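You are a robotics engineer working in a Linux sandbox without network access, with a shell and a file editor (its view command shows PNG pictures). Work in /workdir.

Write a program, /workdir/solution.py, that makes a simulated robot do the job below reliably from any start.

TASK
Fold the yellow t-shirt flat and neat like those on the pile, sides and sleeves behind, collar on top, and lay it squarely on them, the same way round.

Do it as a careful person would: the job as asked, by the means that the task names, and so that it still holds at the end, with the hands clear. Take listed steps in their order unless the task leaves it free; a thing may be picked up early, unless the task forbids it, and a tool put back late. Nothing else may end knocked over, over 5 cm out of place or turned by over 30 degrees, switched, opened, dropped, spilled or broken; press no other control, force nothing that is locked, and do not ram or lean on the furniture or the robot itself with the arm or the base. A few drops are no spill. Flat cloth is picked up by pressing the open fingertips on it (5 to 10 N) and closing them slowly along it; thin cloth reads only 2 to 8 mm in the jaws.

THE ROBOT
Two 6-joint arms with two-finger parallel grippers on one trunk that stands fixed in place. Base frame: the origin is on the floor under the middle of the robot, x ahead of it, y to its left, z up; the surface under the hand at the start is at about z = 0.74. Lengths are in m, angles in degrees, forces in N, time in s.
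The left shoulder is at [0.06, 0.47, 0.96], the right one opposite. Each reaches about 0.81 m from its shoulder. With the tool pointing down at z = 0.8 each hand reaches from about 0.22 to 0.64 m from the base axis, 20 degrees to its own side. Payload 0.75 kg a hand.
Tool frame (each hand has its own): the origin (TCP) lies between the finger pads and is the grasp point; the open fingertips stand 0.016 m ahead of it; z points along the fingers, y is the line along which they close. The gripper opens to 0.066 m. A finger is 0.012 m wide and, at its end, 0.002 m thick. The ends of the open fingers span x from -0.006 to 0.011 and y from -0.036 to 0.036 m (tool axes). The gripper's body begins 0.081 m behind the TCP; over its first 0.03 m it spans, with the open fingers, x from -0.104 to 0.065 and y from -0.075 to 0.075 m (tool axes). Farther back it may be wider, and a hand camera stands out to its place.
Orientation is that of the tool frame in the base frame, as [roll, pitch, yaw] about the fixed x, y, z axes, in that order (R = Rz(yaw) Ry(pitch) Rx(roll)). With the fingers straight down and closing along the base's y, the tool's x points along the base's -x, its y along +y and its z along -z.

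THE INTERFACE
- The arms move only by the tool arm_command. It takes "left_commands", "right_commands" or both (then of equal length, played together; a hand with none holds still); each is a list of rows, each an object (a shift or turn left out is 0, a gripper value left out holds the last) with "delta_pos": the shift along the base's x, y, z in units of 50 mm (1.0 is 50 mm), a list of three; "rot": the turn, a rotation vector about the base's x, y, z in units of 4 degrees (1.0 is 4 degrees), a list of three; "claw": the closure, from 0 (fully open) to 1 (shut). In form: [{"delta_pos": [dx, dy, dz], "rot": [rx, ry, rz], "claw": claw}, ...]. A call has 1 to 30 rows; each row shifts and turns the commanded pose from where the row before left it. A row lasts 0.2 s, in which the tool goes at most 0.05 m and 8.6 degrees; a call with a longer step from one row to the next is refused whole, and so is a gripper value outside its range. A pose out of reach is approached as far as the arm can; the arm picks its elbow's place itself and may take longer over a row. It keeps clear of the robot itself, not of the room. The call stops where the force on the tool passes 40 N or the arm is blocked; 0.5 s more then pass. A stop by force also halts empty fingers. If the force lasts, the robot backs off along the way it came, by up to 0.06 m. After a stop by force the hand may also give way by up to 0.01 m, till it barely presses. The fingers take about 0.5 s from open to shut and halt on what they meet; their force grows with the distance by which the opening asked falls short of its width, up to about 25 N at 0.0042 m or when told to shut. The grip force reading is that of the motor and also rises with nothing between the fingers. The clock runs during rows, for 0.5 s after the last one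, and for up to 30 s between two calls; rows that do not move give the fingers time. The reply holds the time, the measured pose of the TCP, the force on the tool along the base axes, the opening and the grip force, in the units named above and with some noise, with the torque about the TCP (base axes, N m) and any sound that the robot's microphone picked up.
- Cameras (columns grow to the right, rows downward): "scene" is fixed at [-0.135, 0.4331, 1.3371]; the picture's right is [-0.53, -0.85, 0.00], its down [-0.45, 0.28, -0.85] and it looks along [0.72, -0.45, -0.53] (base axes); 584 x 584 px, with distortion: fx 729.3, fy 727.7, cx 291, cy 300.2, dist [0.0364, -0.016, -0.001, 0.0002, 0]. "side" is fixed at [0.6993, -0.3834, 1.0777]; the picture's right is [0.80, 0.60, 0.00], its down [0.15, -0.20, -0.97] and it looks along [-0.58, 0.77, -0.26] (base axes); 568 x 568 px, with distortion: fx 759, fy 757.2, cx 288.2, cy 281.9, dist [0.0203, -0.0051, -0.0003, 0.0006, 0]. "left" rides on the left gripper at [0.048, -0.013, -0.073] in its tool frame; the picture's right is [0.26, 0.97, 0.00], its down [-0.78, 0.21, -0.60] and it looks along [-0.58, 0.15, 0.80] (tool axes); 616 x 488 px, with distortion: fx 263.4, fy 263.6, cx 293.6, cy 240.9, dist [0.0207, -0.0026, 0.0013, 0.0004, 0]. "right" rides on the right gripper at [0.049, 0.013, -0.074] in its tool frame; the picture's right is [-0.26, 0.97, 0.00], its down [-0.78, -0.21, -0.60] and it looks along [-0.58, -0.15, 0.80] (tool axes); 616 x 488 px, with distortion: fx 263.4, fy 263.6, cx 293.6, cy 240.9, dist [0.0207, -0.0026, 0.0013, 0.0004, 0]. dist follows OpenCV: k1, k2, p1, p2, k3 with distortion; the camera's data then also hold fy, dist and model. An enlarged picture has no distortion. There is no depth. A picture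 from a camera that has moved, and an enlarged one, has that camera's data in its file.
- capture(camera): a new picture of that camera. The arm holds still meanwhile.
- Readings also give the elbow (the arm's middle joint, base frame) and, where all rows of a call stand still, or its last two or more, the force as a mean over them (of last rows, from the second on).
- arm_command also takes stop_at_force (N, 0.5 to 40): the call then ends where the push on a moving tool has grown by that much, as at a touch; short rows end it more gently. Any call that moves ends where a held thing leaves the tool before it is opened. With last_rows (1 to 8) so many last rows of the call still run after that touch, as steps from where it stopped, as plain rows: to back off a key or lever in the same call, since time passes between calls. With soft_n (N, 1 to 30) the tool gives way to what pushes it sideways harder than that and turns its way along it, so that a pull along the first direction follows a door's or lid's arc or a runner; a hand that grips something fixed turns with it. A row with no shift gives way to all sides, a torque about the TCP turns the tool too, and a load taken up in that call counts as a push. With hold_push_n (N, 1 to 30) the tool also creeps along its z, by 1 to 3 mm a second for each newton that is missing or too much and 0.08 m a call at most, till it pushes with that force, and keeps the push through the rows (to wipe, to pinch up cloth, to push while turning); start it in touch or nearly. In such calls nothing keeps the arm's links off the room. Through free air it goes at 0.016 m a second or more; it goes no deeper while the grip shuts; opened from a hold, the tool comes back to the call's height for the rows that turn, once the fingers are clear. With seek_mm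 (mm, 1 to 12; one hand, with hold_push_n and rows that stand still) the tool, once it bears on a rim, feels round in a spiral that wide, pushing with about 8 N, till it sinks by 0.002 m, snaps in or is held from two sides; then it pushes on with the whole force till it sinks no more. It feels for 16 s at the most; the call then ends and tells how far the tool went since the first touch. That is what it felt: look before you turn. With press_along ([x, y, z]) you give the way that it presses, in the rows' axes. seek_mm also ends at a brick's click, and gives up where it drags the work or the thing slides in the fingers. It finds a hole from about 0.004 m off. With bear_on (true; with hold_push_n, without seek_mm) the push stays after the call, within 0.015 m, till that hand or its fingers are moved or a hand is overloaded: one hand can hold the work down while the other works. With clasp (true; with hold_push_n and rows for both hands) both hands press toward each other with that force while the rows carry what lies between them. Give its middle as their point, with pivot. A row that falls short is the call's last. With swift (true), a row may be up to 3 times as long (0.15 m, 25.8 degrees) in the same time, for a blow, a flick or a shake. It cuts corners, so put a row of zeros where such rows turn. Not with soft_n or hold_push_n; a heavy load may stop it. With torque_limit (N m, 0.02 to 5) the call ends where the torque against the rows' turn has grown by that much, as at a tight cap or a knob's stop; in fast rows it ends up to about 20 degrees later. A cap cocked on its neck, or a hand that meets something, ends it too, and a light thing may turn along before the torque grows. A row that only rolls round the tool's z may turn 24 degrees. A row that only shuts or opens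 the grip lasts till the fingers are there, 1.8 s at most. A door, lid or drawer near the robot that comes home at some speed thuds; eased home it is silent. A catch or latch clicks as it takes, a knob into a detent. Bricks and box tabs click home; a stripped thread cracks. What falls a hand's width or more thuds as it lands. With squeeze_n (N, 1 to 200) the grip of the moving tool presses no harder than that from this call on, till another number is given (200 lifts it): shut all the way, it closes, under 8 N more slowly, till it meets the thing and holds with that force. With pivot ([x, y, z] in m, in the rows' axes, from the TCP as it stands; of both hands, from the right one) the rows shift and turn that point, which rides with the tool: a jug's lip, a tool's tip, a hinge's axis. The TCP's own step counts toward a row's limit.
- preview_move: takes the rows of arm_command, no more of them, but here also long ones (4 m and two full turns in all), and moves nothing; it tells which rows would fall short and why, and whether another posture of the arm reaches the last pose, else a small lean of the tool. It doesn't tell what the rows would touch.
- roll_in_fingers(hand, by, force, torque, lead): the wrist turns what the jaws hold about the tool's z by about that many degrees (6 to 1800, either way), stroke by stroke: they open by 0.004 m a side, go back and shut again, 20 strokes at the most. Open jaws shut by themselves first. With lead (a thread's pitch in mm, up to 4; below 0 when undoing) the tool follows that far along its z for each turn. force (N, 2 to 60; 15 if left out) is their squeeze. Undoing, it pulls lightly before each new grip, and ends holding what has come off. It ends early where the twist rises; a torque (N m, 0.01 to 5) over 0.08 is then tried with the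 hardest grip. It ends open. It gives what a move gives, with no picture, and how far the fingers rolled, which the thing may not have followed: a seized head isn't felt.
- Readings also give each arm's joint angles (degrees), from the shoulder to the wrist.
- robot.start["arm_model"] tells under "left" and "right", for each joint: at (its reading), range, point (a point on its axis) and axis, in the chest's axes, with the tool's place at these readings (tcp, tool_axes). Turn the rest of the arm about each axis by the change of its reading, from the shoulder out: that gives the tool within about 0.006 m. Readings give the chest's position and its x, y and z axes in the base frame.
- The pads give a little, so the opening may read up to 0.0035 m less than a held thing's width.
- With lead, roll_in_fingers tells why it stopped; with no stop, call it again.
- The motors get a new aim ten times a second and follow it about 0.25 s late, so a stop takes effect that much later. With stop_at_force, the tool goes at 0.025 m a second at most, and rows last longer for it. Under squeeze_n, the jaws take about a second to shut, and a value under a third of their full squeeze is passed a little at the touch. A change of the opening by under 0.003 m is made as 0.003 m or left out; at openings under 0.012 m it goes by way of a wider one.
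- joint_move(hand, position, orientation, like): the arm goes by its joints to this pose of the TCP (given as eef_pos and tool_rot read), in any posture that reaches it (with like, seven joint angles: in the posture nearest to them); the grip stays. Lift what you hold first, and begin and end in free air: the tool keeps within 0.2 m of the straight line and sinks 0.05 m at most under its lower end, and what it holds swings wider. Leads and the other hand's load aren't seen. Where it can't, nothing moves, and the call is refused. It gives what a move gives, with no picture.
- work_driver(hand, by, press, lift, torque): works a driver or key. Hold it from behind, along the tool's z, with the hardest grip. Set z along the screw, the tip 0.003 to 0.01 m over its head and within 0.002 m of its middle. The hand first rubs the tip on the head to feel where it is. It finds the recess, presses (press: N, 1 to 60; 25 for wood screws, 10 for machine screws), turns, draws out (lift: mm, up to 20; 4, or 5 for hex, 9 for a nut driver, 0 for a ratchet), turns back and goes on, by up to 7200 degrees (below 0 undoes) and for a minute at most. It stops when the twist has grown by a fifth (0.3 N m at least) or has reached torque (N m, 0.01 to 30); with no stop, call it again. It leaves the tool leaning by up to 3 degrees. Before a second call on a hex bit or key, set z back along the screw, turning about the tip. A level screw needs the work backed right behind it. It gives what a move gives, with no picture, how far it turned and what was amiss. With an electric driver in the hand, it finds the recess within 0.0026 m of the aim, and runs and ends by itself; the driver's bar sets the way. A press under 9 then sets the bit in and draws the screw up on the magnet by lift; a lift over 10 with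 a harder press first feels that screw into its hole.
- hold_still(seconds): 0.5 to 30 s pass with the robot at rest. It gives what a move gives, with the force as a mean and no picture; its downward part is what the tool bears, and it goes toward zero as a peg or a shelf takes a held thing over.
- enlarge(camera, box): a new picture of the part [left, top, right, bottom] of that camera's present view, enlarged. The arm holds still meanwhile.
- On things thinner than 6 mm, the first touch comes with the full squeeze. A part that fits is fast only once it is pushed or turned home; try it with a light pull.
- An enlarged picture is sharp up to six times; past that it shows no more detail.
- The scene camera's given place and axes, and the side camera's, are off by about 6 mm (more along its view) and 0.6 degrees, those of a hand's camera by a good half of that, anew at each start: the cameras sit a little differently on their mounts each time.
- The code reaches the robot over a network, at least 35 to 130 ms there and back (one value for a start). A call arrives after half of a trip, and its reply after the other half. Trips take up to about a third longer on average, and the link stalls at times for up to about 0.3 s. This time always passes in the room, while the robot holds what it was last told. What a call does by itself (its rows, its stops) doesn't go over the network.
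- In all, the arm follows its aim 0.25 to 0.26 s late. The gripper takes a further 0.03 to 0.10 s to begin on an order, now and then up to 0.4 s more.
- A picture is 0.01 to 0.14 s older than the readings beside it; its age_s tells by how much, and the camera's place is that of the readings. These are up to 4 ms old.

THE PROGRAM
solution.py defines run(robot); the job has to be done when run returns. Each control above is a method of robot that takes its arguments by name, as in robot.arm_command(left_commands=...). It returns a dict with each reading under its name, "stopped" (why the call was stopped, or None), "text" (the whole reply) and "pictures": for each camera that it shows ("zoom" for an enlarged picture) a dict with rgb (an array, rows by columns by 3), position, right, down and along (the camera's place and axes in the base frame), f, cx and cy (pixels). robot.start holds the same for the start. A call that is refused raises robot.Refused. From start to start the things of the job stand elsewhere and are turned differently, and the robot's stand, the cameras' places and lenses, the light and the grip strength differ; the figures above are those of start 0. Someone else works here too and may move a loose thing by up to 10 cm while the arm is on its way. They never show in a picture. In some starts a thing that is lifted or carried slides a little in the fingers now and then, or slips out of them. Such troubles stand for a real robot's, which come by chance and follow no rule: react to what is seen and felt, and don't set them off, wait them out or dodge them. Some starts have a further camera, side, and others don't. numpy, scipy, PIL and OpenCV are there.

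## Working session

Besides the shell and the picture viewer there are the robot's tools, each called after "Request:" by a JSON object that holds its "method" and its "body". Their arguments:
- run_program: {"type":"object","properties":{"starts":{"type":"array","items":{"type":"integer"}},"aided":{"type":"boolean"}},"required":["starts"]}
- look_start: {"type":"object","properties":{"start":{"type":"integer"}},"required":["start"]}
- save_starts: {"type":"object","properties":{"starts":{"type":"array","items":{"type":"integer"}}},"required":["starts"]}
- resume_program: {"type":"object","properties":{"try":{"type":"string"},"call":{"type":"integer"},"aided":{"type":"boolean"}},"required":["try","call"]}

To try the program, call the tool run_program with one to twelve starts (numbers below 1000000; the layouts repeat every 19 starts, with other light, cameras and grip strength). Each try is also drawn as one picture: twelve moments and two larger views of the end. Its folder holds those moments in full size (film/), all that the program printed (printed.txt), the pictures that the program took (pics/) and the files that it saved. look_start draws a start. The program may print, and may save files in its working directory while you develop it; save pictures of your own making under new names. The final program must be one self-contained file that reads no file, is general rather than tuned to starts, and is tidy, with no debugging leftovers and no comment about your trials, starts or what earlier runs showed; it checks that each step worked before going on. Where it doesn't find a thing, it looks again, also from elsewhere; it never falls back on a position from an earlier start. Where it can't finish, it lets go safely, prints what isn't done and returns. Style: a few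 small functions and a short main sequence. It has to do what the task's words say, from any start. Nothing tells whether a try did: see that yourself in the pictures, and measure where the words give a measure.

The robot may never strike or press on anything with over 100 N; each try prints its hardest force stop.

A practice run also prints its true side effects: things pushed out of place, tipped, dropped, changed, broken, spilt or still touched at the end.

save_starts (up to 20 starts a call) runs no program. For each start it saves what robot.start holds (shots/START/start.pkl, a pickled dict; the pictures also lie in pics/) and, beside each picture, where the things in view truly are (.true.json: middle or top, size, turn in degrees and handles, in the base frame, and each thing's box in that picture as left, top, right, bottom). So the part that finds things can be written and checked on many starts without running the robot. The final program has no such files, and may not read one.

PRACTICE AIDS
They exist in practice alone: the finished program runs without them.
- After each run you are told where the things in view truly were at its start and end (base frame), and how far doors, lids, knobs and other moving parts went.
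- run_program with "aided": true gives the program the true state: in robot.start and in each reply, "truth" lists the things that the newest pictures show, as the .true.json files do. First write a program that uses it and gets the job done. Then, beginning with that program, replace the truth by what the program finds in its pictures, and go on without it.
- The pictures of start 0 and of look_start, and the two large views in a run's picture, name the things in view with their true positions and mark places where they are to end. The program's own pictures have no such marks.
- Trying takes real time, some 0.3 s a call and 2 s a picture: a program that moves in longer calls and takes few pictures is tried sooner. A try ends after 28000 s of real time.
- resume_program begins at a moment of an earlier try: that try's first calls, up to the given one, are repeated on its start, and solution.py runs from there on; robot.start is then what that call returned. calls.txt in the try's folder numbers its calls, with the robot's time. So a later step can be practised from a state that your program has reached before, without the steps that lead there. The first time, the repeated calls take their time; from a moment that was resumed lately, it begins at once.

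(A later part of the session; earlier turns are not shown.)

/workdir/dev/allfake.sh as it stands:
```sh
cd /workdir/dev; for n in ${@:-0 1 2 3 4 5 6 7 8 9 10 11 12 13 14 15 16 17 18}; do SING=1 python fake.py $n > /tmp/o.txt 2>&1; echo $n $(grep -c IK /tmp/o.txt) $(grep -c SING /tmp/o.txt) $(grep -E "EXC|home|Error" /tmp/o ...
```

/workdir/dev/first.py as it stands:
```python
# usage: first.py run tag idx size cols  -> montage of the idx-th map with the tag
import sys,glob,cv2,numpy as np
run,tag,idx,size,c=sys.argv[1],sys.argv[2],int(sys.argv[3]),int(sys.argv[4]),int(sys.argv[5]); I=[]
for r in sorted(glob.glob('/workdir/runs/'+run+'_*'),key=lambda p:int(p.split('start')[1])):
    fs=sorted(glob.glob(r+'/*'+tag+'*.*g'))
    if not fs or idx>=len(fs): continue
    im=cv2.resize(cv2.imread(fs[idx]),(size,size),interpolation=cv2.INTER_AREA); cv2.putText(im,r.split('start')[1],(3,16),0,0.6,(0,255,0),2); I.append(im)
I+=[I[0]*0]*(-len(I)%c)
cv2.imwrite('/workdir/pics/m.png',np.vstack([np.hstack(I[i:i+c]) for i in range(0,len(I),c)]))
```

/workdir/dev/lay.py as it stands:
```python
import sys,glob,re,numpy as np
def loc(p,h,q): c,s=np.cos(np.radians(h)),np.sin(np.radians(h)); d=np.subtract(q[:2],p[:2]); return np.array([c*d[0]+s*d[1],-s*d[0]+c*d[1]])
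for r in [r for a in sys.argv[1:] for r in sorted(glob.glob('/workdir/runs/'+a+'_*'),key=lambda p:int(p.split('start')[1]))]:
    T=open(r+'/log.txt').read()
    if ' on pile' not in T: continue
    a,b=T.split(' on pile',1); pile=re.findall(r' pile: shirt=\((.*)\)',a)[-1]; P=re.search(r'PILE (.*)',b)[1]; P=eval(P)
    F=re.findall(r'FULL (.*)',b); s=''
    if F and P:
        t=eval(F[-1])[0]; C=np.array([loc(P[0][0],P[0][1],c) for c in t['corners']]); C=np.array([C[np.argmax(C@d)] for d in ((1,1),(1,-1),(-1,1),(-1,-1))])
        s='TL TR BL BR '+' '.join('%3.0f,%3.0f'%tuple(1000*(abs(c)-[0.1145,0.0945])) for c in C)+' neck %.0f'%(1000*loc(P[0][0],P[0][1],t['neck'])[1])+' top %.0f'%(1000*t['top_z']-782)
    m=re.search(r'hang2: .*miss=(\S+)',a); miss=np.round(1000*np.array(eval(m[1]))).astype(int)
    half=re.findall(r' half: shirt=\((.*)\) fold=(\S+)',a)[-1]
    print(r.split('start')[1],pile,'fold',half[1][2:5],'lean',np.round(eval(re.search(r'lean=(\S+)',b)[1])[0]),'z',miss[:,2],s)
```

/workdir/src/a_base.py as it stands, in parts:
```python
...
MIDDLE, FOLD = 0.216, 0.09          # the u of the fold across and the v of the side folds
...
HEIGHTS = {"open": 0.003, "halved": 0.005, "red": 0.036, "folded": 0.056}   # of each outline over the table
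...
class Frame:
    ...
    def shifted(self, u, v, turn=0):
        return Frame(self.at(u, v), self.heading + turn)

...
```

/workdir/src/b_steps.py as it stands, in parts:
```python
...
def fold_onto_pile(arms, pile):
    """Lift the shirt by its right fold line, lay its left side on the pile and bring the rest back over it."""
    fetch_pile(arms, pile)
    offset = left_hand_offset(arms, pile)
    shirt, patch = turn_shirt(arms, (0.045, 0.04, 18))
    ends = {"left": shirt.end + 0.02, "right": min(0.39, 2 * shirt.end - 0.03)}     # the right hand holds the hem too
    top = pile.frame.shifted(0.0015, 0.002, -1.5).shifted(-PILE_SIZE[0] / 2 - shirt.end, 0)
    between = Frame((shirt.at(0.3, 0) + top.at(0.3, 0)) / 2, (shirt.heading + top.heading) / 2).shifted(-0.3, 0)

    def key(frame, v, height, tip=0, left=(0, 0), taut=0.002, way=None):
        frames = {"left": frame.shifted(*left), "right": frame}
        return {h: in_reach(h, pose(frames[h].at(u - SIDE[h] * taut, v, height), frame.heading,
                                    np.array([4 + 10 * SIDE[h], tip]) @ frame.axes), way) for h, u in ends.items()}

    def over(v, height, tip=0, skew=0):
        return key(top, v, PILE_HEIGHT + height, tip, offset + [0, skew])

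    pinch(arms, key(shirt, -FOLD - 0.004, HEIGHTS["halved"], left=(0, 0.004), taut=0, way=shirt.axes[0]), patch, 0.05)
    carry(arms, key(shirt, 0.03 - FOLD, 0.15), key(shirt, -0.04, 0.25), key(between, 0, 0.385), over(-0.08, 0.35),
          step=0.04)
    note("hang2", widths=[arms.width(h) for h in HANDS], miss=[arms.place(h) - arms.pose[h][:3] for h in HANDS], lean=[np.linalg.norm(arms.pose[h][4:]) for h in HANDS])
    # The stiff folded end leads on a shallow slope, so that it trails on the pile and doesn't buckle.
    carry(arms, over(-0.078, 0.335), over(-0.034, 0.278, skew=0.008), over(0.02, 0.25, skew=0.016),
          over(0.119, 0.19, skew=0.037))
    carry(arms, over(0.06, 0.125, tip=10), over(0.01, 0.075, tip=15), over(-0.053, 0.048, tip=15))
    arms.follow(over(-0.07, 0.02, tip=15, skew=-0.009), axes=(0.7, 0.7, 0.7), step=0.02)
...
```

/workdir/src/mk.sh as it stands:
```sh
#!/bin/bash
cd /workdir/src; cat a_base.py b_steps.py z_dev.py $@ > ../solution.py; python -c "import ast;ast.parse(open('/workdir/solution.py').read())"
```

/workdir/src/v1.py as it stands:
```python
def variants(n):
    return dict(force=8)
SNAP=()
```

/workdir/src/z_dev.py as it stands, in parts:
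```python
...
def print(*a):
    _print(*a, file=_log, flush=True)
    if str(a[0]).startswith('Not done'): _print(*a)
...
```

View /workdir/pics/m.png

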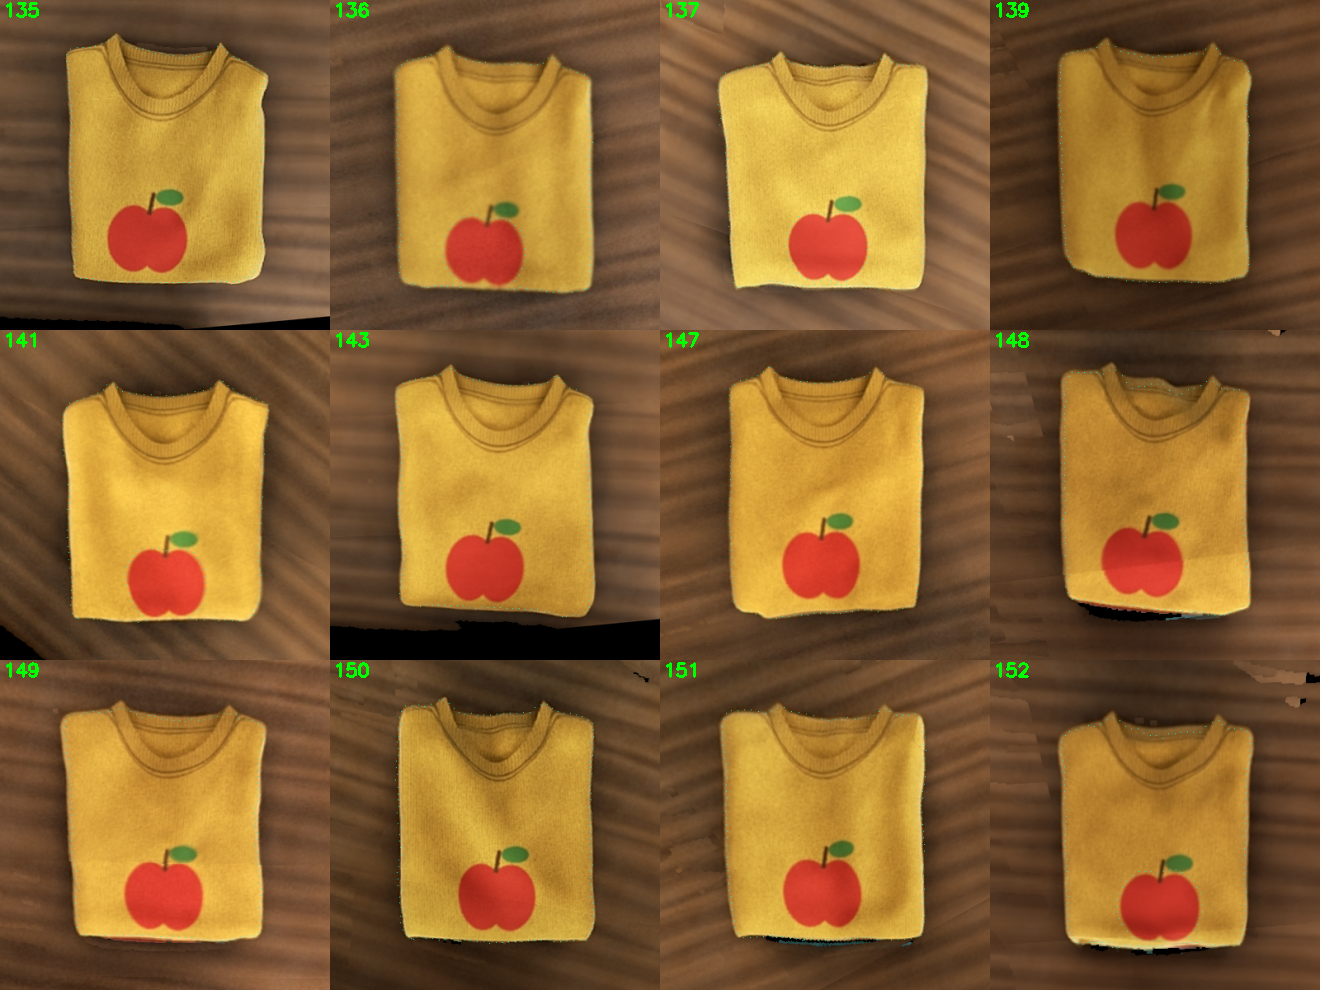

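```bash
cd /workdir/src; python - <<'E'
b=open('b_steps.py').read()
def rep(s,o,n):
    assert s.count(o)==1,(s.count(o),o); return s.replace(o,n)
b=rep(b,'-FOLD - 0.004, HEIGHTS["halved"], left=(0, 0.004)','-FOLD - 0.007, HEIGHTS["halved"], left=(0, 0.012)')
b=rep(b,'shifted(0.0015, 0.002, -1.5)','shifted(0.0015, 0.001, -3.3)')
open('b_steps.py','w').write(b)
E
bash mk.sh v1.py; cd ..; bash dev/allfake.sh 5
```

```text
5 0 0 home miss [-0.003 0.001] 2 R(0,1)0.19/23 R(0,1)0.20/-49 | L(0,-1)0.06/19 R(0,-1)0.08/25 R(0,-1)0.24/-17
```

Request:
{"method": "run_program", "body": {"starts": [134,138,140,142,144,145,146,154,155,158,167,168], "aided": true}}

```text
start 134: the program ran to its end; ended at 246 s after 209 calls; force stops 0; side effects: none; picture: runs/051_start134/film.png
truly, at the start (base frame, m): yellow t-shirt middle [0.471, 0.036, 0.742], its own corners (two of the hem, then the upper outer ends) [[0.315, 0.274, 0.742], [0.195, -0.036, 0.742], [0.487, -0.241, 0.743], [0.669, 0.23, 0.743]], the middle of its top edge [0.66, -0.038, 0.742], 100% lying open
truly, at the end (base frame, m): yellow t-shirt middle [0.467, -0.464, 0.792], its own corners (two of the hem, then the upper outer ends) [[0.568, -0.432, 0.783], [0.559, -0.478, 0.783], [0.502, -0.46, 0.793], [0.48, -0.496, 0.782]], the middle of its top edge [0.579, -0.466, 0.785], 29% lying open; folded red t-shirt middle [0.49, -0.463, 0.771], turned -95.0 degrees; folded teal t-shirt middle [0.487, -0.464, 0.75], turned -95.0 degrees

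start 138: the program ran to its end; ended at 260 s after 210 calls; force stops 0; side effects: none; picture: runs/051_start138/film.png
truly, at the start (base frame, m): yellow t-shirt middle [0.461, -0.064, 0.742], its own corners (two of the hem, then the upper outer ends) [[0.253, 0.131, 0.742], [0.21, -0.199, 0.742], [0.542, -0.329, 0.743], [0.607, 0.171, 0.743]], the middle of its top edge [0.662, -0.09, 0.742], 100% lying open; folded red t-shirt middle [0.525, -0.506, 0.771], turned -81.0 degrees; folded teal t-shirt middle [0.524, -0.498, 0.75], turned -84.0 degrees
truly, at the end (base frame, m): yellow t-shirt middle [0.499, -0.502, 0.793], its own corners (two of the hem, then the upper outer ends) [[0.584, -0.477, 0.783], [0.582, -0.517, 0.783], [0.533, -0.463, 0.792], [0.529, -0.534, 0.782]], the middle of its top edge [0.613, -0.477, 0.783], 29% lying open; folded red t-shirt middle [0.518, -0.498, 0.771], turned -79.0 degrees; folded teal t-shirt middle [0.518, -0.492, 0.75], turned -81.0 degrees

start 140: the program ran to its end; ended at 204 s after 172 calls; force stops 0; side effects: none; picture: runs/051_start140/film.png
truly, at the start (base frame, m): yellow t-shirt middle [0.467, 0.075, 0.742], its own corners (two of the hem, then the upper outer ends) [[0.277, 0.289, 0.742], [0.205, -0.036, 0.742], [0.524, -0.196, 0.743], [0.634, 0.297, 0.743]], the middle of its top edge [0.665, 0.031, 0.742], 100% lying open; folded red t-shirt middle [0.358, -0.321, 0.771], turned -85.0 degrees; folded teal t-shirt middle [0.358, -0.315, 0.75], turned -88.0 degrees
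truly, at the end (base frame, m): yellow t-shirt middle [0.335, -0.324, 0.792], its own corners (two of the hem, then the upper outer ends) [[0.433, -0.29, 0.783], [0.437, -0.328, 0.783], [0.37, -0.3, 0.797], [0.356, -0.361, 0.783]], the middle of its top edge [0.446, -0.327, 0.79], 28% lying open; folded red t-shirt middle [0.36, -0.32, 0.771], turned -89.0 degrees; folded teal t-shirt middle [0.361, -0.318, 0.75], turned -90.0 degrees

start 142: the program ran to its end; ended at 225 s after 195 calls; force stops 0; side effects: none; picture: runs/051_start142/film.png
truly, at the start (base frame, m): yellow t-shirt middle [0.438, -0.007, 0.742], its own corners (two of the hem, then the upper outer ends) [[0.207, 0.16, 0.742], [0.206, -0.173, 0.742], [0.552, -0.26, 0.743], [0.553, 0.245, 0.743]], the middle of its top edge [0.641, -0.008, 0.742], 100% lying open
truly, at the end (base frame, m): yellow t-shirt middle [0.426, -0.49, 0.793], its own corners (two of the hem, then the upper outer ends) [[0.52, -0.455, 0.783], [0.518, -0.491, 0.783], [0.454, -0.486, 0.796], [0.452, -0.534, 0.783]], the middle of its top edge [0.54, -0.474, 0.783], 29% lying open; folded red t-shirt middle [0.44, -0.487, 0.771], turned -82.0 degrees; folded teal t-shirt middle [0.442, -0.478, 0.75], turned -83.0 degrees

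start 144: the program ran to its end; ended at 215 s after 186 calls; force stops 0; side effects: none; picture: runs/051_start144/film.png
truly, at the start (base frame, m): yellow t-shirt middle [0.497, 0.162, 0.742], its own corners (two of the hem, then the upper outer ends) [[0.273, 0.337, 0.742], [0.259, 0.005, 0.742], [0.602, -0.095, 0.743], [0.622, 0.409, 0.743]], the middle of its top edge [0.7, 0.153, 0.742], 100% lying open; folded red t-shirt middle [0.43, -0.306, 0.771], turned -72.0 degrees; folded teal t-shirt middle [0.428, -0.3, 0.75], turned -75.0 degrees
truly, at the end (base frame, m): yellow t-shirt middle [0.394, -0.309, 0.792], its own corners (two of the hem, then the upper outer ends) [[0.468, -0.266, 0.783], [0.49, -0.312, 0.784], [0.433, -0.253, 0.793], [0.413, -0.352, 0.782]], the middle of its top edge [0.501, -0.262, 0.783], 29% lying open; folded red t-shirt middle [0.422, -0.299, 0.771], turned -74.0 degrees; folded teal t-shirt middle [0.422, -0.296, 0.75], turned -75.0 degrees

start 145: the program ran to its end; ended at 224 s after 178 calls; force stops 0; side effects: none; picture: runs/051_start145/film.png
truly, at the start (base frame, m): yellow t-shirt middle [0.414, -0.043, 0.742], its own corners (two of the hem, then the upper outer ends) [[0.186, 0.128, 0.742], [0.179, -0.205, 0.742], [0.524, -0.298, 0.743], [0.534, 0.207, 0.743]], the middle of its top edge [0.617, -0.047, 0.742], 100% lying open
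truly, at the end (base frame, m): yellow t-shirt middle [0.418, -0.48, 0.792], its own corners (two of the hem, then the upper outer ends) [[0.498, -0.424, 0.783], [0.526, -0.482, 0.783], [0.434, -0.436, 0.791], [0.467, -0.5, 0.782]], the middle of its top edge [0.527, -0.454, 0.784], 29% lying open; folded red t-shirt middle [0.443, -0.472, 0.771], turned -72.0 degrees; folded teal t-shirt middle [0.441, -0.469, 0.75], turned -73.0 degrees

start 146: the program ran to its end; ended at 228 s after 193 calls; force stops 0; side effects: none; picture: runs/051_start146/film.png
truly, at the start (base frame, m): yellow t-shirt middle [0.442, -0.027, 0.742], its own corners (two of the hem, then the upper outer ends) [[0.217, 0.148, 0.742], [0.204, -0.185, 0.742], [0.547, -0.284, 0.743], [0.567, 0.22, 0.743]], the middle of its top edge [0.645, -0.035, 0.742], 100% lying open; folded red t-shirt middle [0.425, -0.459, 0.771], turned -99.0 degrees; folded teal t-shirt middle [0.423, -0.46, 0.75], turned -102.0 degrees
truly, at the end (base frame, m): yellow t-shirt middle [0.398, -0.459, 0.792], its own corners (two of the hem, then the upper outer ends) [[0.482, -0.436, 0.783], [0.496, -0.491, 0.783], [0.432, -0.42, 0.793], [0.425, -0.498, 0.782]], the middle of its top edge [0.518, -0.461, 0.783], 30% lying open; folded red t-shirt middle [0.418, -0.461, 0.771], turned -91.0 degrees; folded teal t-shirt middle [0.417, -0.46, 0.75], turned -92.0 degrees

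start 154: the program ran to its end; ended at 248 s after 203 calls; force stops 0; side effects: none; picture: runs/051_start154/film.png
truly, at the start (base frame, m): yellow t-shirt middle [0.457, -0.081, 0.742], its own corners (two of the hem, then the upper outer ends) [[0.254, 0.119, 0.742], [0.203, -0.21, 0.742], [0.532, -0.348, 0.743], [0.609, 0.151, 0.743]], the middle of its top edge [0.657, -0.112, 0.742], 100% lying open; folded red t-shirt middle [0.334, -0.563, 0.771], turned -84.0 degrees; folded teal t-shirt middle [0.335, -0.556, 0.75], turned -86.0 degrees
truly, at the end (base frame, m): yellow t-shirt middle [0.338, -0.55, 0.793], its own corners (two of the hem, then the upper outer ends) [[0.428, -0.529, 0.783], [0.423, -0.573, 0.783], [0.376, -0.533, 0.795], [0.378, -0.597, 0.783]], the middle of its top edge [0.457, -0.55, 0.783], 29% lying open; folded red t-shirt middle [0.353, -0.547, 0.771], turned -92.0 degrees; folded teal t-shirt middle [0.353, -0.548, 0.75], turned -92.0 degrees

start 155: the program ran to its end; ended at 257 s after 215 calls; force stops 0; side effects: none; picture: runs/051_start155/film.png
truly, at the start (base frame, m): yellow t-shirt middle [0.473, 0.047, 0.742], its own corners (two of the hem, then the upper outer ends) [[0.234, 0.202, 0.742], [0.25, -0.13, 0.742], [0.6, -0.199, 0.743], [0.575, 0.305, 0.743]], the middle of its top edge [0.676, 0.057, 0.742], 100% lying open; folded red t-shirt middle [0.419, -0.474, 0.771], turned -108.0 degrees; folded teal t-shirt middle [0.417, -0.47, 0.75], turned -110.0 degrees
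truly, at the end (base frame, m): yellow t-shirt middle [0.398, -0.472, 0.793], its own corners (two of the hem, then the upper outer ends) [[0.494, -0.479, 0.786], [0.473, -0.522, 0.783], [0.435, -0.445, 0.795], [0.422, -0.516, 0.782]], the middle of its top edge [0.509, -0.504, 0.783], 29% lying open; folded red t-shirt middle [0.414, -0.477, 0.771], turned -107.0 degrees; folded teal t-shirt middle [0.414, -0.478, 0.75], turned -107.0 degrees

start 158: the program ran to its end; ended at 274 s after 237 calls; force stops 0; side effects: none; picture: runs/051_start158/film.png
truly, at the start (base frame, m): yellow t-shirt middle [0.447, -0.054, 0.742], its own corners (two of the hem, then the upper outer ends) [[0.211, 0.105, 0.742], [0.221, -0.228, 0.742], [0.57, -0.303, 0.743], [0.554, 0.202, 0.743]], the middle of its top edge [0.65, -0.048, 0.742], 100% lying open; folded red t-shirt middle [0.458, -0.489, 0.771], turned -108.0 degrees; folded teal t-shirt middle [0.457, -0.484, 0.75], turned -111.0 degrees
truly, at the end (base frame, m): yellow t-shirt middle [0.437, -0.484, 0.793], its own corners (two of the hem, then the upper outer ends) [[0.544, -0.48, 0.783], [0.524, -0.529, 0.783], [0.484, -0.467, 0.793], [0.445, -0.53, 0.782]], the middle of its top edge [0.545, -0.51, 0.787], 28% lying open; folded red t-shirt middle [0.455, -0.487, 0.771], turned -106.0 degrees; folded teal t-shirt middle [0.462, -0.49, 0.75], turned -107.0 degrees

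start 167: the program ran to its end; ended at 254 s after 217 calls; force stops 0; side effects: none; picture: runs/051_start167/film.png
truly, at the start (base frame, m): yellow t-shirt middle [0.47, -0.056, 0.742], its own corners (two of the hem, then the upper outer ends) [[0.194, 0.017, 0.742], [0.313, -0.294, 0.742], [0.667, -0.25, 0.743], [0.486, 0.221, 0.743]], the middle of its top edge [0.659, 0.017, 0.742], 100% lying open; folded red t-shirt middle [0.5, -0.512, 0.771], turned -97.0 degrees; folded teal t-shirt middle [0.498, -0.514, 0.75], turned -99.0 degrees
truly, at the end (base frame, m): yellow t-shirt middle [0.475, -0.52, 0.792], its own corners (two of the hem, then the upper outer ends) [[0.565, -0.512, 0.783], [0.556, -0.564, 0.783], [0.506, -0.481, 0.792], [0.51, -0.565, 0.783]], the middle of its top edge [0.591, -0.531, 0.783], 30% lying open; folded red t-shirt middle [0.494, -0.519, 0.771], turned -95.0 degrees; folded teal t-shirt middle [0.493, -0.521, 0.75], turned -95.0 degrees

start 168: the program ran to its end; ended at 238 s after 203 calls; force stops 0; side effects: none; picture: runs/051_start168/film.png
truly, at the start (base frame, m): yellow t-shirt middle [0.464, -0.076, 0.742], its own corners (two of the hem, then the upper outer ends) [[0.248, 0.11, 0.742], [0.219, -0.222, 0.742], [0.557, -0.337, 0.743], [0.6, 0.166, 0.743]], the middle of its top edge [0.666, -0.093, 0.742], 100% lying open; folded red t-shirt middle [0.445, -0.492, 0.771], turned -79.0 degrees; folded teal t-shirt middle [0.445, -0.482, 0.75], turned -81.0 degrees
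truly, at the end (base frame, m): yellow t-shirt middle [0.437, -0.502, 0.793], its own corners (two of the hem, then the upper outer ends) [[0.548, -0.459, 0.785], [0.524, -0.5, 0.784], [0.464, -0.45, 0.792], [0.48, -0.543, 0.782]], the middle of its top edge [0.542, -0.482, 0.788], 27% lying open; folded red t-shirt middle [0.449, -0.5, 0.771], turned -81.0 degrees; folded teal t-shirt middle [0.451, -0.493, 0.75], turned -81.0 degrees
```

```bash
cd /workdir; python dev/lay.py 051; python dev/stick.py 051; python dev/shear.py 051 2>/dev/null; grep -h "again\|Not done" runs/051_*/log.txt | cut -c1-150; python dev/first.py 051 result -1 330 4
```

```text
134 0.418 -0.117 -17.0 fold 214 lean [ 36. -10.] z [-16 -20] TL TR BL BR -32,  3 -27, -8  10, -2  -1,  2 neck 6 top 29
138 0.415 -0.116 -16.5 fold 209 lean [34. -8.] z [-16 -21] TL TR BL BR -20, -6 -39,  5   6,-14   9,-15 neck 2 top 35
140 0.381 -0.118 -17.6 fold 218 lean [32. -8.] z [-16 -18] TL TR BL BR -35, -9 -35, -3  14, -2  10, -2 neck -7 top 31
142 0.392 -0.121 -16.1 fold 213 lean [ 34. -10.] z [-14 -17] TL TR BL BR -15, -5 -26,  2  -7, -0   2,-11 neck -1 top 30
144 0.378 -0.109 -11.8 fold 209 lean [ 32. -13.] z [-15 -22] TL TR BL BR -34, -7 -35, -2  28,-20   9,  0 neck 17 top 34
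145 0.408 -0.133 -13.6 fold 215 lean [ 36. -15.] z [-13 -19] TL TR BL BR -38,  8 -43,  0  17,-13  14, -4 neck -8 top 32
146 0.388 -0.122 -16.9 fold 207 lean [33. -9.] z [-17 -18] TL TR BL BR -28,  5 -24, -3  11, -1   4, -4 neck 3 top 29
154 0.383 -0.121 -17.6 fold 206 lean [32. -7.] z [-13 -16] TL TR BL BR -20,  3 -25, -5   7,-15  -8,  5 neck 1 top 35
155 0.385 -0.123 -16.2 fold 209 lean [ 33. -10.] z [-19 -18] TL TR BL BR -22,  4 -27,  1   4,-12  -1,  3 neck 1 top 28
158 0.401 -0.120 -22.7 fold 212 lean [33. -4.] z [-15 -18] TL TR BL BR -34,  4 -28,  1   9,-10   6,-13 neck 3 top 30
167 0.419 -0.121 -19.3 fold 212 lean [35. -8.] z [-14 -20] TL TR BL BR -23, -1 -31,  4   8,-10   8, -6 neck -3 top 27
168 0.400 -0.121 -16.4 fold 221 lean [ 37. -14.] z [-17 -21] TL TR BL BR -16, -6 -35, -2  -9,-16  -4,-14 neck 5 top 33
134 body 217 x 190  full 230 x 195  out: collar 11 fold  3 left  2 right  3 fill 0.92
138 body 223 x 181  full 238 x 190  out: collar 13 fold  2 left  4 right  4 fill 0.90
140 body 223 x 185  full 230 x 193  out: collar  5 fold  2 left  5 right  3 fill 0.92
142 body 218 x 186  full 230 x 194  out: collar 10 fold  2 left  3 right  5 fill 0.92
144 body 227 x 183  full 241 x 190  out: collar  8 fold  7 left  3 right  4 fill 0.91
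145 body 216 x 187  full 230 x 196  out: collar  9 fold  4 left  4 right  5 fill 0.90
146 body 226 x 185  full 239 x 192  out: collar 10 fold  2 left  2 right  4 fill 0.92
154 body 228 x 186  full 243 x 194  out: collar 13 fold  2 left  3 right  5 fill 0.91
155 body 225 x 186  full 241 x 194  out: collar 12 fold  4 left  3 right  4 fill 0.91
158 body 218 x 184  full 233 x 194  out: collar 11 fold  3 left  4 right  5 fill 0.90
167 body 221 x 189  full 236 x 197  out: collar 12 fold  2 left  2 right  5 fill 0.91
168 body 213 x 176  full 229 x 192  out: collar 13 fold  4 left 10 right  7 fill 0.85
lay start run shear rot true_shear neck wL wR hL hR mLu mLv mRu mRv hd fold
[[  1.  134.   51.   -8.3   7.5  -1.6   0.6   7.    6.7   6.4   6.1   1.9   3.6  -6.9   1.3 -85.2 214.1]
 [  2.  154.   51.   -4.9  14.3   7.7  -2.9   7.    7.1   6.3   6.5   1.9   2.4  -7.5   2.  -85.  206.6]
 [  3.  155.   51.   -0.2   8.6   7.4  -0.4   7.    7.3   6.2   6.5   0.7   1.5  -5.8   4.8 -83.4 209.7]
 [  5.  138.   51.   11.   -6.1   5.6   7.2   4.4   6.2   3.8   6.   -0.5   2.6  -6.5   3.3 -84.7 209.1]
 [  6.  158.   51.   -4.7  -0.3  -4.9   1.6   7.    7.    6.3   6.3   0.1   0.8  -6.1   2.7 -83.  212.7]
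 [  7.  140.   51.   -1.8  -3.1  -4.6  -3.8   6.7   7.    6.3   6.5   2.2   3.8  -4.    2.2 -83.3 218.6]
 [  9.  142.   51.    9.8  -8.6   2.2   2.1   6.3   6.3   3.6   4.8   0.    1.7  -5.6   1.7 -82.5 213.7]
 [ 11.  144.   51.   -9.6   7.5  -3.   19.1   6.6   5.9   5.9   5.6   2.1   3.9  -6.9   1.8 -84.  209.5]
 [ 12.  145.   51.    0.3   8.    7.4 -11.8   7.1   5.    6.5   4.7  -0.3   2.1  -7.7   1.8 -85.6 215.6]
 [ 13.  146.   51.   -5.2   2.2  -3.3  -1.3   7.4   7.2   6.6   6.2   2.1   3.6  -6.6   1.5 -82.9 207.9]
 [ 15.  167.   51.    3.9  -0.3   3.6  -1.2   6.4   6.7   5.3   6.4   0.3   0.6  -3.8   1.4 -82.5 212.9]
 [ 16.  168.   51.   11.5  -1.3  10.4   7.5   7.4   8.6   4.3   8.2   0.1   1.7  -3.9   2.8 -80.7 221.3]]
[ 0.1   0.41   nan  0.6   0.18  1.   -0.16 -0.08  0.14 -0.38  0.22 -0.52 -0.43  0.02  0.39  0.03  0.08]
[ 0.11  0.     nan  0.01 -0.17 -0.16  1.   -0.3   0.15 -0.4   0.21  0.13  0.22  0.07  0.12  0.28 -0.14]
[  8.33 149.25  51.     0.15   2.37   2.24   1.38   6.69   6.75   5.62   6.15   0.88   2.35  -5.95   2.27 -83.57 212.64]
[ 4.89 10.62  0.    7.08  6.55  5.26  7.2   0.77  0.84  1.06  0.86  1.02  1.1   1.31  0.95  1.34  4.21]
```

View /workdir/pics/m.png

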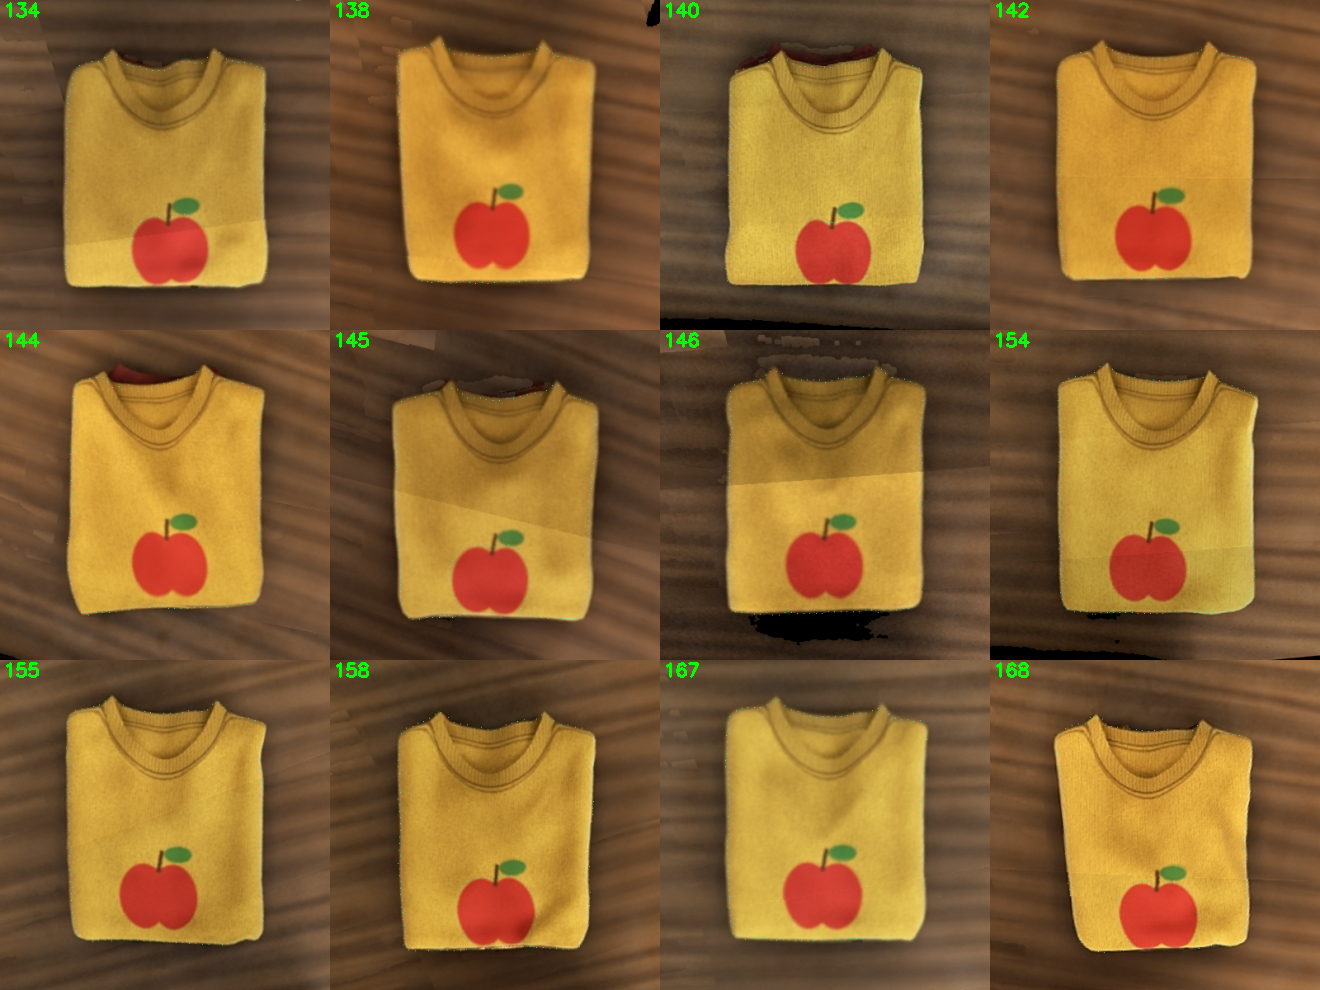

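```bash
cd /workdir; cat > dev/edges.py <<'E'
import sys,glob,re,numpy as np
def loc(p,h,q): c,s=np.cos(np.radians(h)),np.sin(np.radians(h)); d=np.subtract(q[:2],p[:2]); return np.array([c*d[0]+s*d[1],-s*d[0]+c*d[1]])
for a in sys.argv[1:]:
  R=[]
  for r in sorted(glob.glob('/workdir/runs/'+a+'_*'),key=lambda p:int(p.split('start')[1])):
    T=open(r+'/log.txt').read()
    if ' on pile' not in T: continue
    x,b=T.split(' on pile',1); P=eval(re.search(r'PILE (.*)',b)[1]); F=[eval(f)[0] for f in re.findall(r'FULL (.*)',b)]
    o=[int(r.split('start')[1])]
    for t in F:
        C=1000*np.array([loc(*P[0],c) for c in t['corners']]); o+=[-C[:,0].min()-114.5, 1000*loc(*P[0],t['neck'])[0]-114.5]
    pile=[float(v) for v in re.findall(r' pile: shirt=\((.*)\)',x)[-1].split()]; e=1000*loc(*P[0],pile)
    off=[1000*np.array(eval(m)) for m in re.findall(r'offset: at=(\S+)',b)]; L=1000*float(re.findall(r'result: .*length=(\S+)',b)[1])
    fit=re.findall(r'leftsees: fit=(\S+)',x); fold=1000*float(re.findall(r' half: .*fold=(\S+)',x)[-1])
    R.append(o+[*e,off[0][0],off[1][0],L,off[1][0]+e[0]+L/2-114.5,-(off[1][0]+e[0])+L/2-114.5,1000*eval(fit[-1])[0] if fit else 0,fold])
  np.set_printoptions(precision=0,suppress=True,linewidth=200); print('start near neck | after pat near neck | pile err u v | seen u0 u1 L | far near | left u, fold'); R=np.array(R); print(R); print(R.mean(0),R.std(0))
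E
python dev/edges.py 049 050 051
```

```text
start near neck | after pat near neck | pile err u v | seen u0 u1 L | far near | left u, fold
[[110.  -6.  -5.  -5.  -4.  -1.   6.  10.   9. 247.  17.   1.  -4. 212.]
 [111. -13. -14. -10. -14.  -1.  -0.   8.   8. 217.   1. -13. -12. 218.]
 [112.   3. -13.   7. -16.  -3.   1.  -3.  -5. 232.  -7.  10.  -5. 215.]
 [114.  -4.  -7.  -1.  -7.  -5.   1.   6.   5. 233.   2.   2.   1. 214.]
 [116.  -6.  -2.   0.  -2.  -7.   2.   8.   8. 245.   9.   7.  -3. 205.]
 [117.   4.  -9.   1.  -9.  -7.   1.   5.   5. 240.   3.   7.   2. 210.]
 [118.   5. -12.  15. -22.  -3.  -3.  -3. -11. 237. -11.  18.  -6. 209.]
 [119.   7. -11.  12. -16.  -5.   4.  -3.  -8. 241.  -7.  19.   1. 210.]
 [120.  -3. -12.   3. -14.  -2.  -1.   2.  -0. 230.  -2.   3.  -4. 216.]
 [122.  -9.  -9.  -9.  -9.  -0.  -2.   8.   6. 231.   7.  -5.  -7. 216.]
 [124.  -1. -17.   2. -20.  -3.   1.  -4.  -6. 230.  -8.  10.  -3. 217.]
 [130. -12. -10.  -4. -10.   0.   0.   6.   3. 226.   2.  -4. -10. 218.]]
[118.  -3. -10.   1. -12.  -3.   1.   3.   1. 234.   1.   5.  -4. 213.] [6. 6. 4. 7. 6. 2. 2. 5. 7. 8. 8. 9. 4. 4.]
start near neck | after pat near neck | pile err u v | seen u0 u1 L | far near | left u, fold
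[[135.   3. -10.   5. -13.  -7.   1.   2.  -1. 239.  -2.  12.  -4. 208.]
 [136.  -3. -10.  -2. -10.  -4.   3.   3.   2. 236.   2.   5.  -6. 211.]
 [137.   4. -10.  13. -20.  -3.  -3.  -3. -11. 236. -10.  17.  -7. 208.]
 [139.  -2. -13.   0. -14.  -3.  -0.  -1.  -4. 235.  -4.  10.  -2. 213.]
 [141.   1. -12.   4. -14.  -1.  -1.   0.  -1. 228.  -2.   1. -11. 216.]
 [143.  -1.  -8.   1. -10.  -3.   2.   4.   1. 242.   5.   8.  -5. 212.]
 [147.   4.  -8.   4.  -8.  -3.  -2.  -2.  -1. 242.   2.  11.  -2. 210.]
 [148.  -5.  -2.  -7.  -4.  -3.   5.   5.   3. 244.   8.   7.  -6. 212.]
 [149.  -9.  -3.  -7.  -5.  -3.   1.  10.   6. 230.   3.  -2.  -8. 212.]
 [150.  -1. -10.   4. -12.  -4.  -0.   2.  -1. 237.  -1.   9.  -2. 205.]
 [151.   0. -10.   2. -11.  -2.  -1.  -1.  -2. 234.  -2.   7.  -4. 210.]
 [152.   4. -13.   3. -17.  -3.   1.  -2.  -6. 232.  -7.  10.   1. 214.]]
[144.  -0.  -9.   2. -11.  -3.   0.   1.  -1. 236.  -1.   8.  -5. 211.] [6. 4. 3. 5. 4. 1. 2. 3. 4. 5. 5. 5. 3. 3.]
start near neck | after pat near neck | pile err u v | seen u0 u1 L | far near | left u, fold
[[134.   5. -18.  10. -22.  -2.   1.  -3.  -8. 227. -12.   9.  -5. 214.]
 [138.   8. -15.   9. -17.  -8.   4.  -4.  -9. 237. -13.  21.   0. 209.]
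 [140.   8. -25.  14. -29.  -2.   0. -10. -13. 227. -16.  14.  -7. 219.]
 [142.  -1. -13.   2. -13.  -2.   0.  -1.  -2. 228.  -5.   4.  -5. 214.]
 [144.  27. -30.  28. -31.  -9.   2. -16. -17. 235. -23.  28.   2. 210.]
 [145.   7. -20.  17. -28.  -2.  -1.  -7. -15. 229. -17.  16. -10. 216.]
 [146.  10. -12.  11. -15.  -3.   1.  -4.  -7. 237.  -6.  15.  -3. 208.]
 [154.   3.  -9.   7. -11.  -4.   1.  -0.  -2. 242.   0.  13.  -4. 207.]
 [155.   3. -13.   4. -15.  -6.  -1.  -2.  -4. 238.  -6.  15.  -5. 210.]
 [158.   4. -20.   9. -21.  -6.   1.  -1.  -5. 232.  -9.  12.   0. 213.]
 [167.   7. -18.   8. -19.  -1.   3.  -4.  -6. 235.  -4.  10.  -8. 213.]
 [168.  -4. -18.  -4. -19.  -3.   0.   0.  -3. 228.  -6.   5.  -9. 221.]]
[149.   6. -18.  10. -20.  -4.   1.  -4.  -8. 233. -10.  14.  -4. 213.] [11.  7.  6.  8.  6.  2.  1.  4.  5.  5.  6.  6.  4.  4.]
```

```bash
cd /workdir; grep -vE "^#[0-9]+ t[0-9]+ (z|z0|plan|push|pushed):" runs/051_start144/log.txt | cut -c1-260 | head -34; python dev/edges.py 043 044 046
```

```text
V {'force': 8}
#12 t8 open: shirt=(0.262 0.172 -2.8) misfit=0.0019
   ERR [[-0.0073,-0.0192,0.0412,0.0228,0.0002,-0.0012,0.0013,-0.0006,-0.0003,-0.0029],[0.0164,0.0243,-0.0806,0.0119,-0.0002,0.0012,-0.0038,0.0011,-0.0053,0.0091]]
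   TRUE [[0.273,0.337,0.742],[0.259,0.005,0.742]] gap 0.332 sl [[0.602,-0.095,0.743],[0.622,0.409,0.743]] neck [0.7,0.153,0.742] top 0.748
#23 t20 pinch: widths=[0.0033,0.003] miss=[[0.0044,0.0001,-0.0002],[0.0017,0.0044,0.0004]]
#24 t23 hang1: widths=[0.0033,0.003] z=[1.0006,0.9724]
#25 t26 laid: widths=[0.0033,0.003]
#36 t35 half: shirt=(0.104 0.100 1.1) fold=0.2101 misfit=0.01 area=0.0815
   TRUE [[0.504,0.268,0.742],[0.489,-0.057,0.742]] gap 0.325 sl [[0.441,-0.105,0.741],[0.417,0.272,0.741]] neck [0.542,0.11,0.742] top 0.773
#55 t56 half: shirt=(0.407 0.484 -84.1) fold=0.2093 misfit=0.0075 area=0.0833
   TRUE [[0.611,0.099,0.742],[0.285,0.086,0.742]] gap 0.326 sl [[0.237,0.139,0.741],[0.613,0.19,0.741]] neck [0.456,0.051,0.742] top 0.77
#62 t62 pile: shirt=(0.423 -0.300 16.9) length=0.217 width=0.1812
   PILE [([0.43, -0.306], 18.0), ([0.428, -0.3], 15.0)]
#78 t81 pile: shirt=(0.396 -0.255 26.1) length=0.2182 width=0.1793
   PILE [([0.405, -0.259], 26.0), ([0.405, -0.267], 24.0)]
#97 t103 pile: shirt=(0.378 -0.109 -11.8) length=0.2177 width=0.1799
   PILE [([0.386, -0.113], -12.0), ([0.382, -0.122], -13.0)]
#101 t111 leftsees: fit=[0.0025,-0.007,3.0858] n=248.0
#110 t116 half: shirt=(0.408 0.484 -84.0) fold=0.2095 misfit=0.0074 area=0.0832
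   TRUE [[0.611,0.099,0.742],[0.285,0.086,0.742]] gap 0.326 sl [[0.237,0.139,0.741],[0.613,0.19,0.741]] neck [0.456,0.051,0.742] top 0.77
#119 t128 pinch: widths=[0.0066,0.0059] miss=[[0.0041,-0.0017,-0.0002],[0.0011,0.0071,0.0022]]
#120 t134 hang2: widths=[0.0059,0.0056] miss=[[0.0041,0.0019,-0.0153],[0.0028,0.0064,-0.0221]] lean=[55.8958,7.0497]
#123 t141 on pile: widths=[0.0053,0.0059] lean=[[32.0598,-12.6196],[-6.0,15.0]]
#132 t151 result: shirt=(0.362 -0.106 -10.1) length=0.2366 width=0.1873
   TRUE [[0.442,-0.105,0.783],[0.44,-0.155,0.783]] gap 0.050 sl [[0.417,-0.077,0.793],[0.353,-0.155,0.782]] neck [0.473,-0.11,0.783] top 0.818
   PILE [([0.386, -0.113], -12.0), ([0.382, -0.122], -13.0)]
#132 t151 offset: at=[-0.0161,-0.0007] turn=1.7641 corners=[[0.0169,0.0035],[0.0227,-0.0053],[-0.0094,-0.0038],[-0.0152,0.002]]
   FULL [{'name': 'yellow t-shirt', 'centre': [0.358, -0.107, 0.793], 'corners': [[0.446, -0.217, 0.795], [0.485, -0.041, 0.799], [0.263, -0.01, 0.797], [0.25, -0.174, 0.81]], 'top_z': 0.818, 'own_corners': [[0.442, -0.105, 0.783], [0.44, -0.155, 0.783], [0.41
#139 t163 result: shirt=(0.361 -0.107 -10.0) length=0.2348 width=0.1892
   TRUE [[0.442,-0.105,0.783],[0.44,-0.155,0.783]] gap 0.050 sl [[0.417,-0.077,0.793],[0.353,-0.155,0.782]] neck [0.471,-0.114,0.783] top 0.816
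   PILE [([0.386, -0.113], -12.0), ([0.382, -0.122], -13.0)]
#139 t163 offset: at=[-0.0168,-0.0014] turn=1.8582 corners=[[0.0166,0.0053],[0.0227,-0.0052],[-0.0109,-0.0023],[-0.017,0.0025]]
   FULL [{'name': 'yellow t-shirt', 'centre': [0.356, -0.108, 0.792], 'corners': [[0.445, -0.22, 0.795], [0.483, -0.044, 0.8], [0.262, -0.01, 0.791], [0.246, -0.18, 0.793]], 'top_z': 0.816, 'own_corners': [[0.442, -0.105, 0.783], [0.44, -0.155, 0.783], [0.417,
#145 t167 result: shirt=(0.361 -0.108 -9.0) length=0.2363 width=0.1894
start near neck | after pat near neck | pile err u v | seen u0 u1 L | far near | left u, fold
[[ 59.  -2.  -5.   5.  -6.  -4.  -3.   4.   2. 242.   4.   9.   0. 207.]
 [ 62.   2. -12.   7. -13. -10.   3.  -0.  -4. 242.  -8.  21.   0. 206.]
 [ 76. -18.  -3. -16.  -4.   2.   1.  16.  14. 230.  16. -15.   0. 218.]
 [ 84. -12.   1. -11.  -0.   1.  -1.  16.  14. 225.  13. -17.   0. 217.]
 [ 85.  -7.  -1.  -3.  -2.  -1.   2.   7.   5. 235.   7.  -0.   0. 210.]
 [ 87.   4.  -8.  17. -13.  -6.   4.   0.  -6. 241.  -6.  18.   0. 209.]
 [ 88.  -7.  -8.  -5. -10.   2.  -0.   5.   4. 230.   7.  -6.   0. 218.]
 [ 90.  -7.   1.  -4.   1.  -3.  -2.  12.  11. 237.  12.  -4.   0. 210.]
 [ 92. -13.  -9. -20.  -9.   1.  -2.  11.  11. 222.   8. -15.   0. 225.]
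 [ 97. -12.  -8.  -8.  -8.   0.   2.   8.   6. 231.   8.  -5.   0. 218.]
 [ 99.   1.  -8.   5. -12.  -4.  -3.   1.  -2. 233.  -4.   8.   0. 211.]
 [105.  -6.  -9.  -4.  -9.  -2.   3.   4.   2. 235.   2.   3.   0. 219.]]
[ 85.  -6.  -6.  -3.  -7.  -2.   0.   7.   5. 234.   5.  -0.   0. 214.] [13.  6.  4. 10.  5.  4.  2.  5.  6.  6.  7. 12.  0.  6.]
start near neck | after pat near neck | pile err u v | seen u0 u1 L | far near | left u, fold
[[110.  -4. -13.  -1. -14.  -2.   6.   1.  -0. 239.   3.   7.   0. 217.]
 [111. -11.  -5.  -6.  -6.  -1.  -0.   9.   9. 227.   7.  -9.   0. 214.]
 [112.  -7.  -6. -10.  -8.  -2.   0.   6.   3. 236.   4.   3.   0. 206.]
 [113.   2. -13.   8. -18.   2.   1.  -2.  -5. 230.  -3.   4.   0. 218.]
 [114. -11.  -8.  -9.  -8.  -3.   1.   5.   5. 229.   1.  -1.   0. 217.]
 [115.  -5. -10.  -1. -11.   2.   3.   6.   4. 230.   6.  -5.   0. 219.]
 [116.  -0.  -9.   1. -10.  -7.   2.   3.   2. 238.  -1.  10.   0. 206.]
 [117.   2.  -9.   4. -10.  -9.   1.   3.   2. 238.  -2.  11.   0. 211.]
 [118.   5. -12.   9. -18.  -4.  -2.  -2.  -8. 234.  -9.  14.   0. 212.]
 [119.   0.  -9.   6. -12.  -5.   3.   1.  -2. 241.  -1.  13.   0. 210.]
 [120.  -3.  -6.   2. -10.  -1.  -0.   4.  -0. 234.   2.   3.   0. 210.]
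 [121.   9. -16.  10. -18.  -3.   3.  -5.  -6. 236.  -6.  13.   0. 224.]]
[116.  -2. -10.   1. -12.  -3.   1.   2.   0. 234.   0.   5.   0. 214.] [3. 6. 3. 7. 4. 3. 2. 4. 5. 4. 5. 7. 0. 5.]
start near neck | after pat near neck | pile err u v | seen u0 u1 L | far near | left u, fold
[[122.  -4. -11.  -2. -10.  -1.  -1.   3.   3. 229.   2.  -2.   0. 214.]
 [123.  -4. -10.  -1. -13.   1.   1.   2.   1. 229.   2.  -2.   0. 219.]
 [124.   0. -25.   6. -27.  -3.   2.  -3.  -6. 234.  -7.  12.   0. 220.]
 [125.  10. -14.  10. -15.  -7.   1.  -5.  -6. 242.  -5.  19.   0. 208.]
 [126.   4. -10.   6. -12.   0.  -1.   0.  -3. 231.  -1.   3.   0. 217.]
 [127.  -3. -11.   2. -13.  -2.   1.   3.  -0. 236.   1.   7.   0. 216.]
 [128. -10.  -1.  -3.  -5.  -2.  -1.   8.   4. 233.   5.  -1.   0. 210.]
 [129.   0.  -6.   2.  -7.  -3.   3.   2.  -0. 238.   1.   8.   0. 211.]
 [130. -12. -16. -10. -16.  -1.  -0.   6.   3. 224.  -0.  -4.   0. 224.]
 [131.   1. -15.   4. -18.  -3.   2.  -2.  -5. 235.  -5.  11.   0. 211.]
 [132.   1. -11.   7. -14.  -1.  -3.   2.  -3. 238.   0.   8.   0. 211.]
 [133.  -2. -13.  -3. -13.  -3.   1.   2.   0. 232.  -0.   4.   0. 217.]]
[128.  -1. -12.   1. -14.  -2.   0.   1.  -1. 233.  -1.   5.   0. 215.] [3. 6. 5. 5. 5. 2. 2. 3. 3. 5. 3. 7. 0. 5.]
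```

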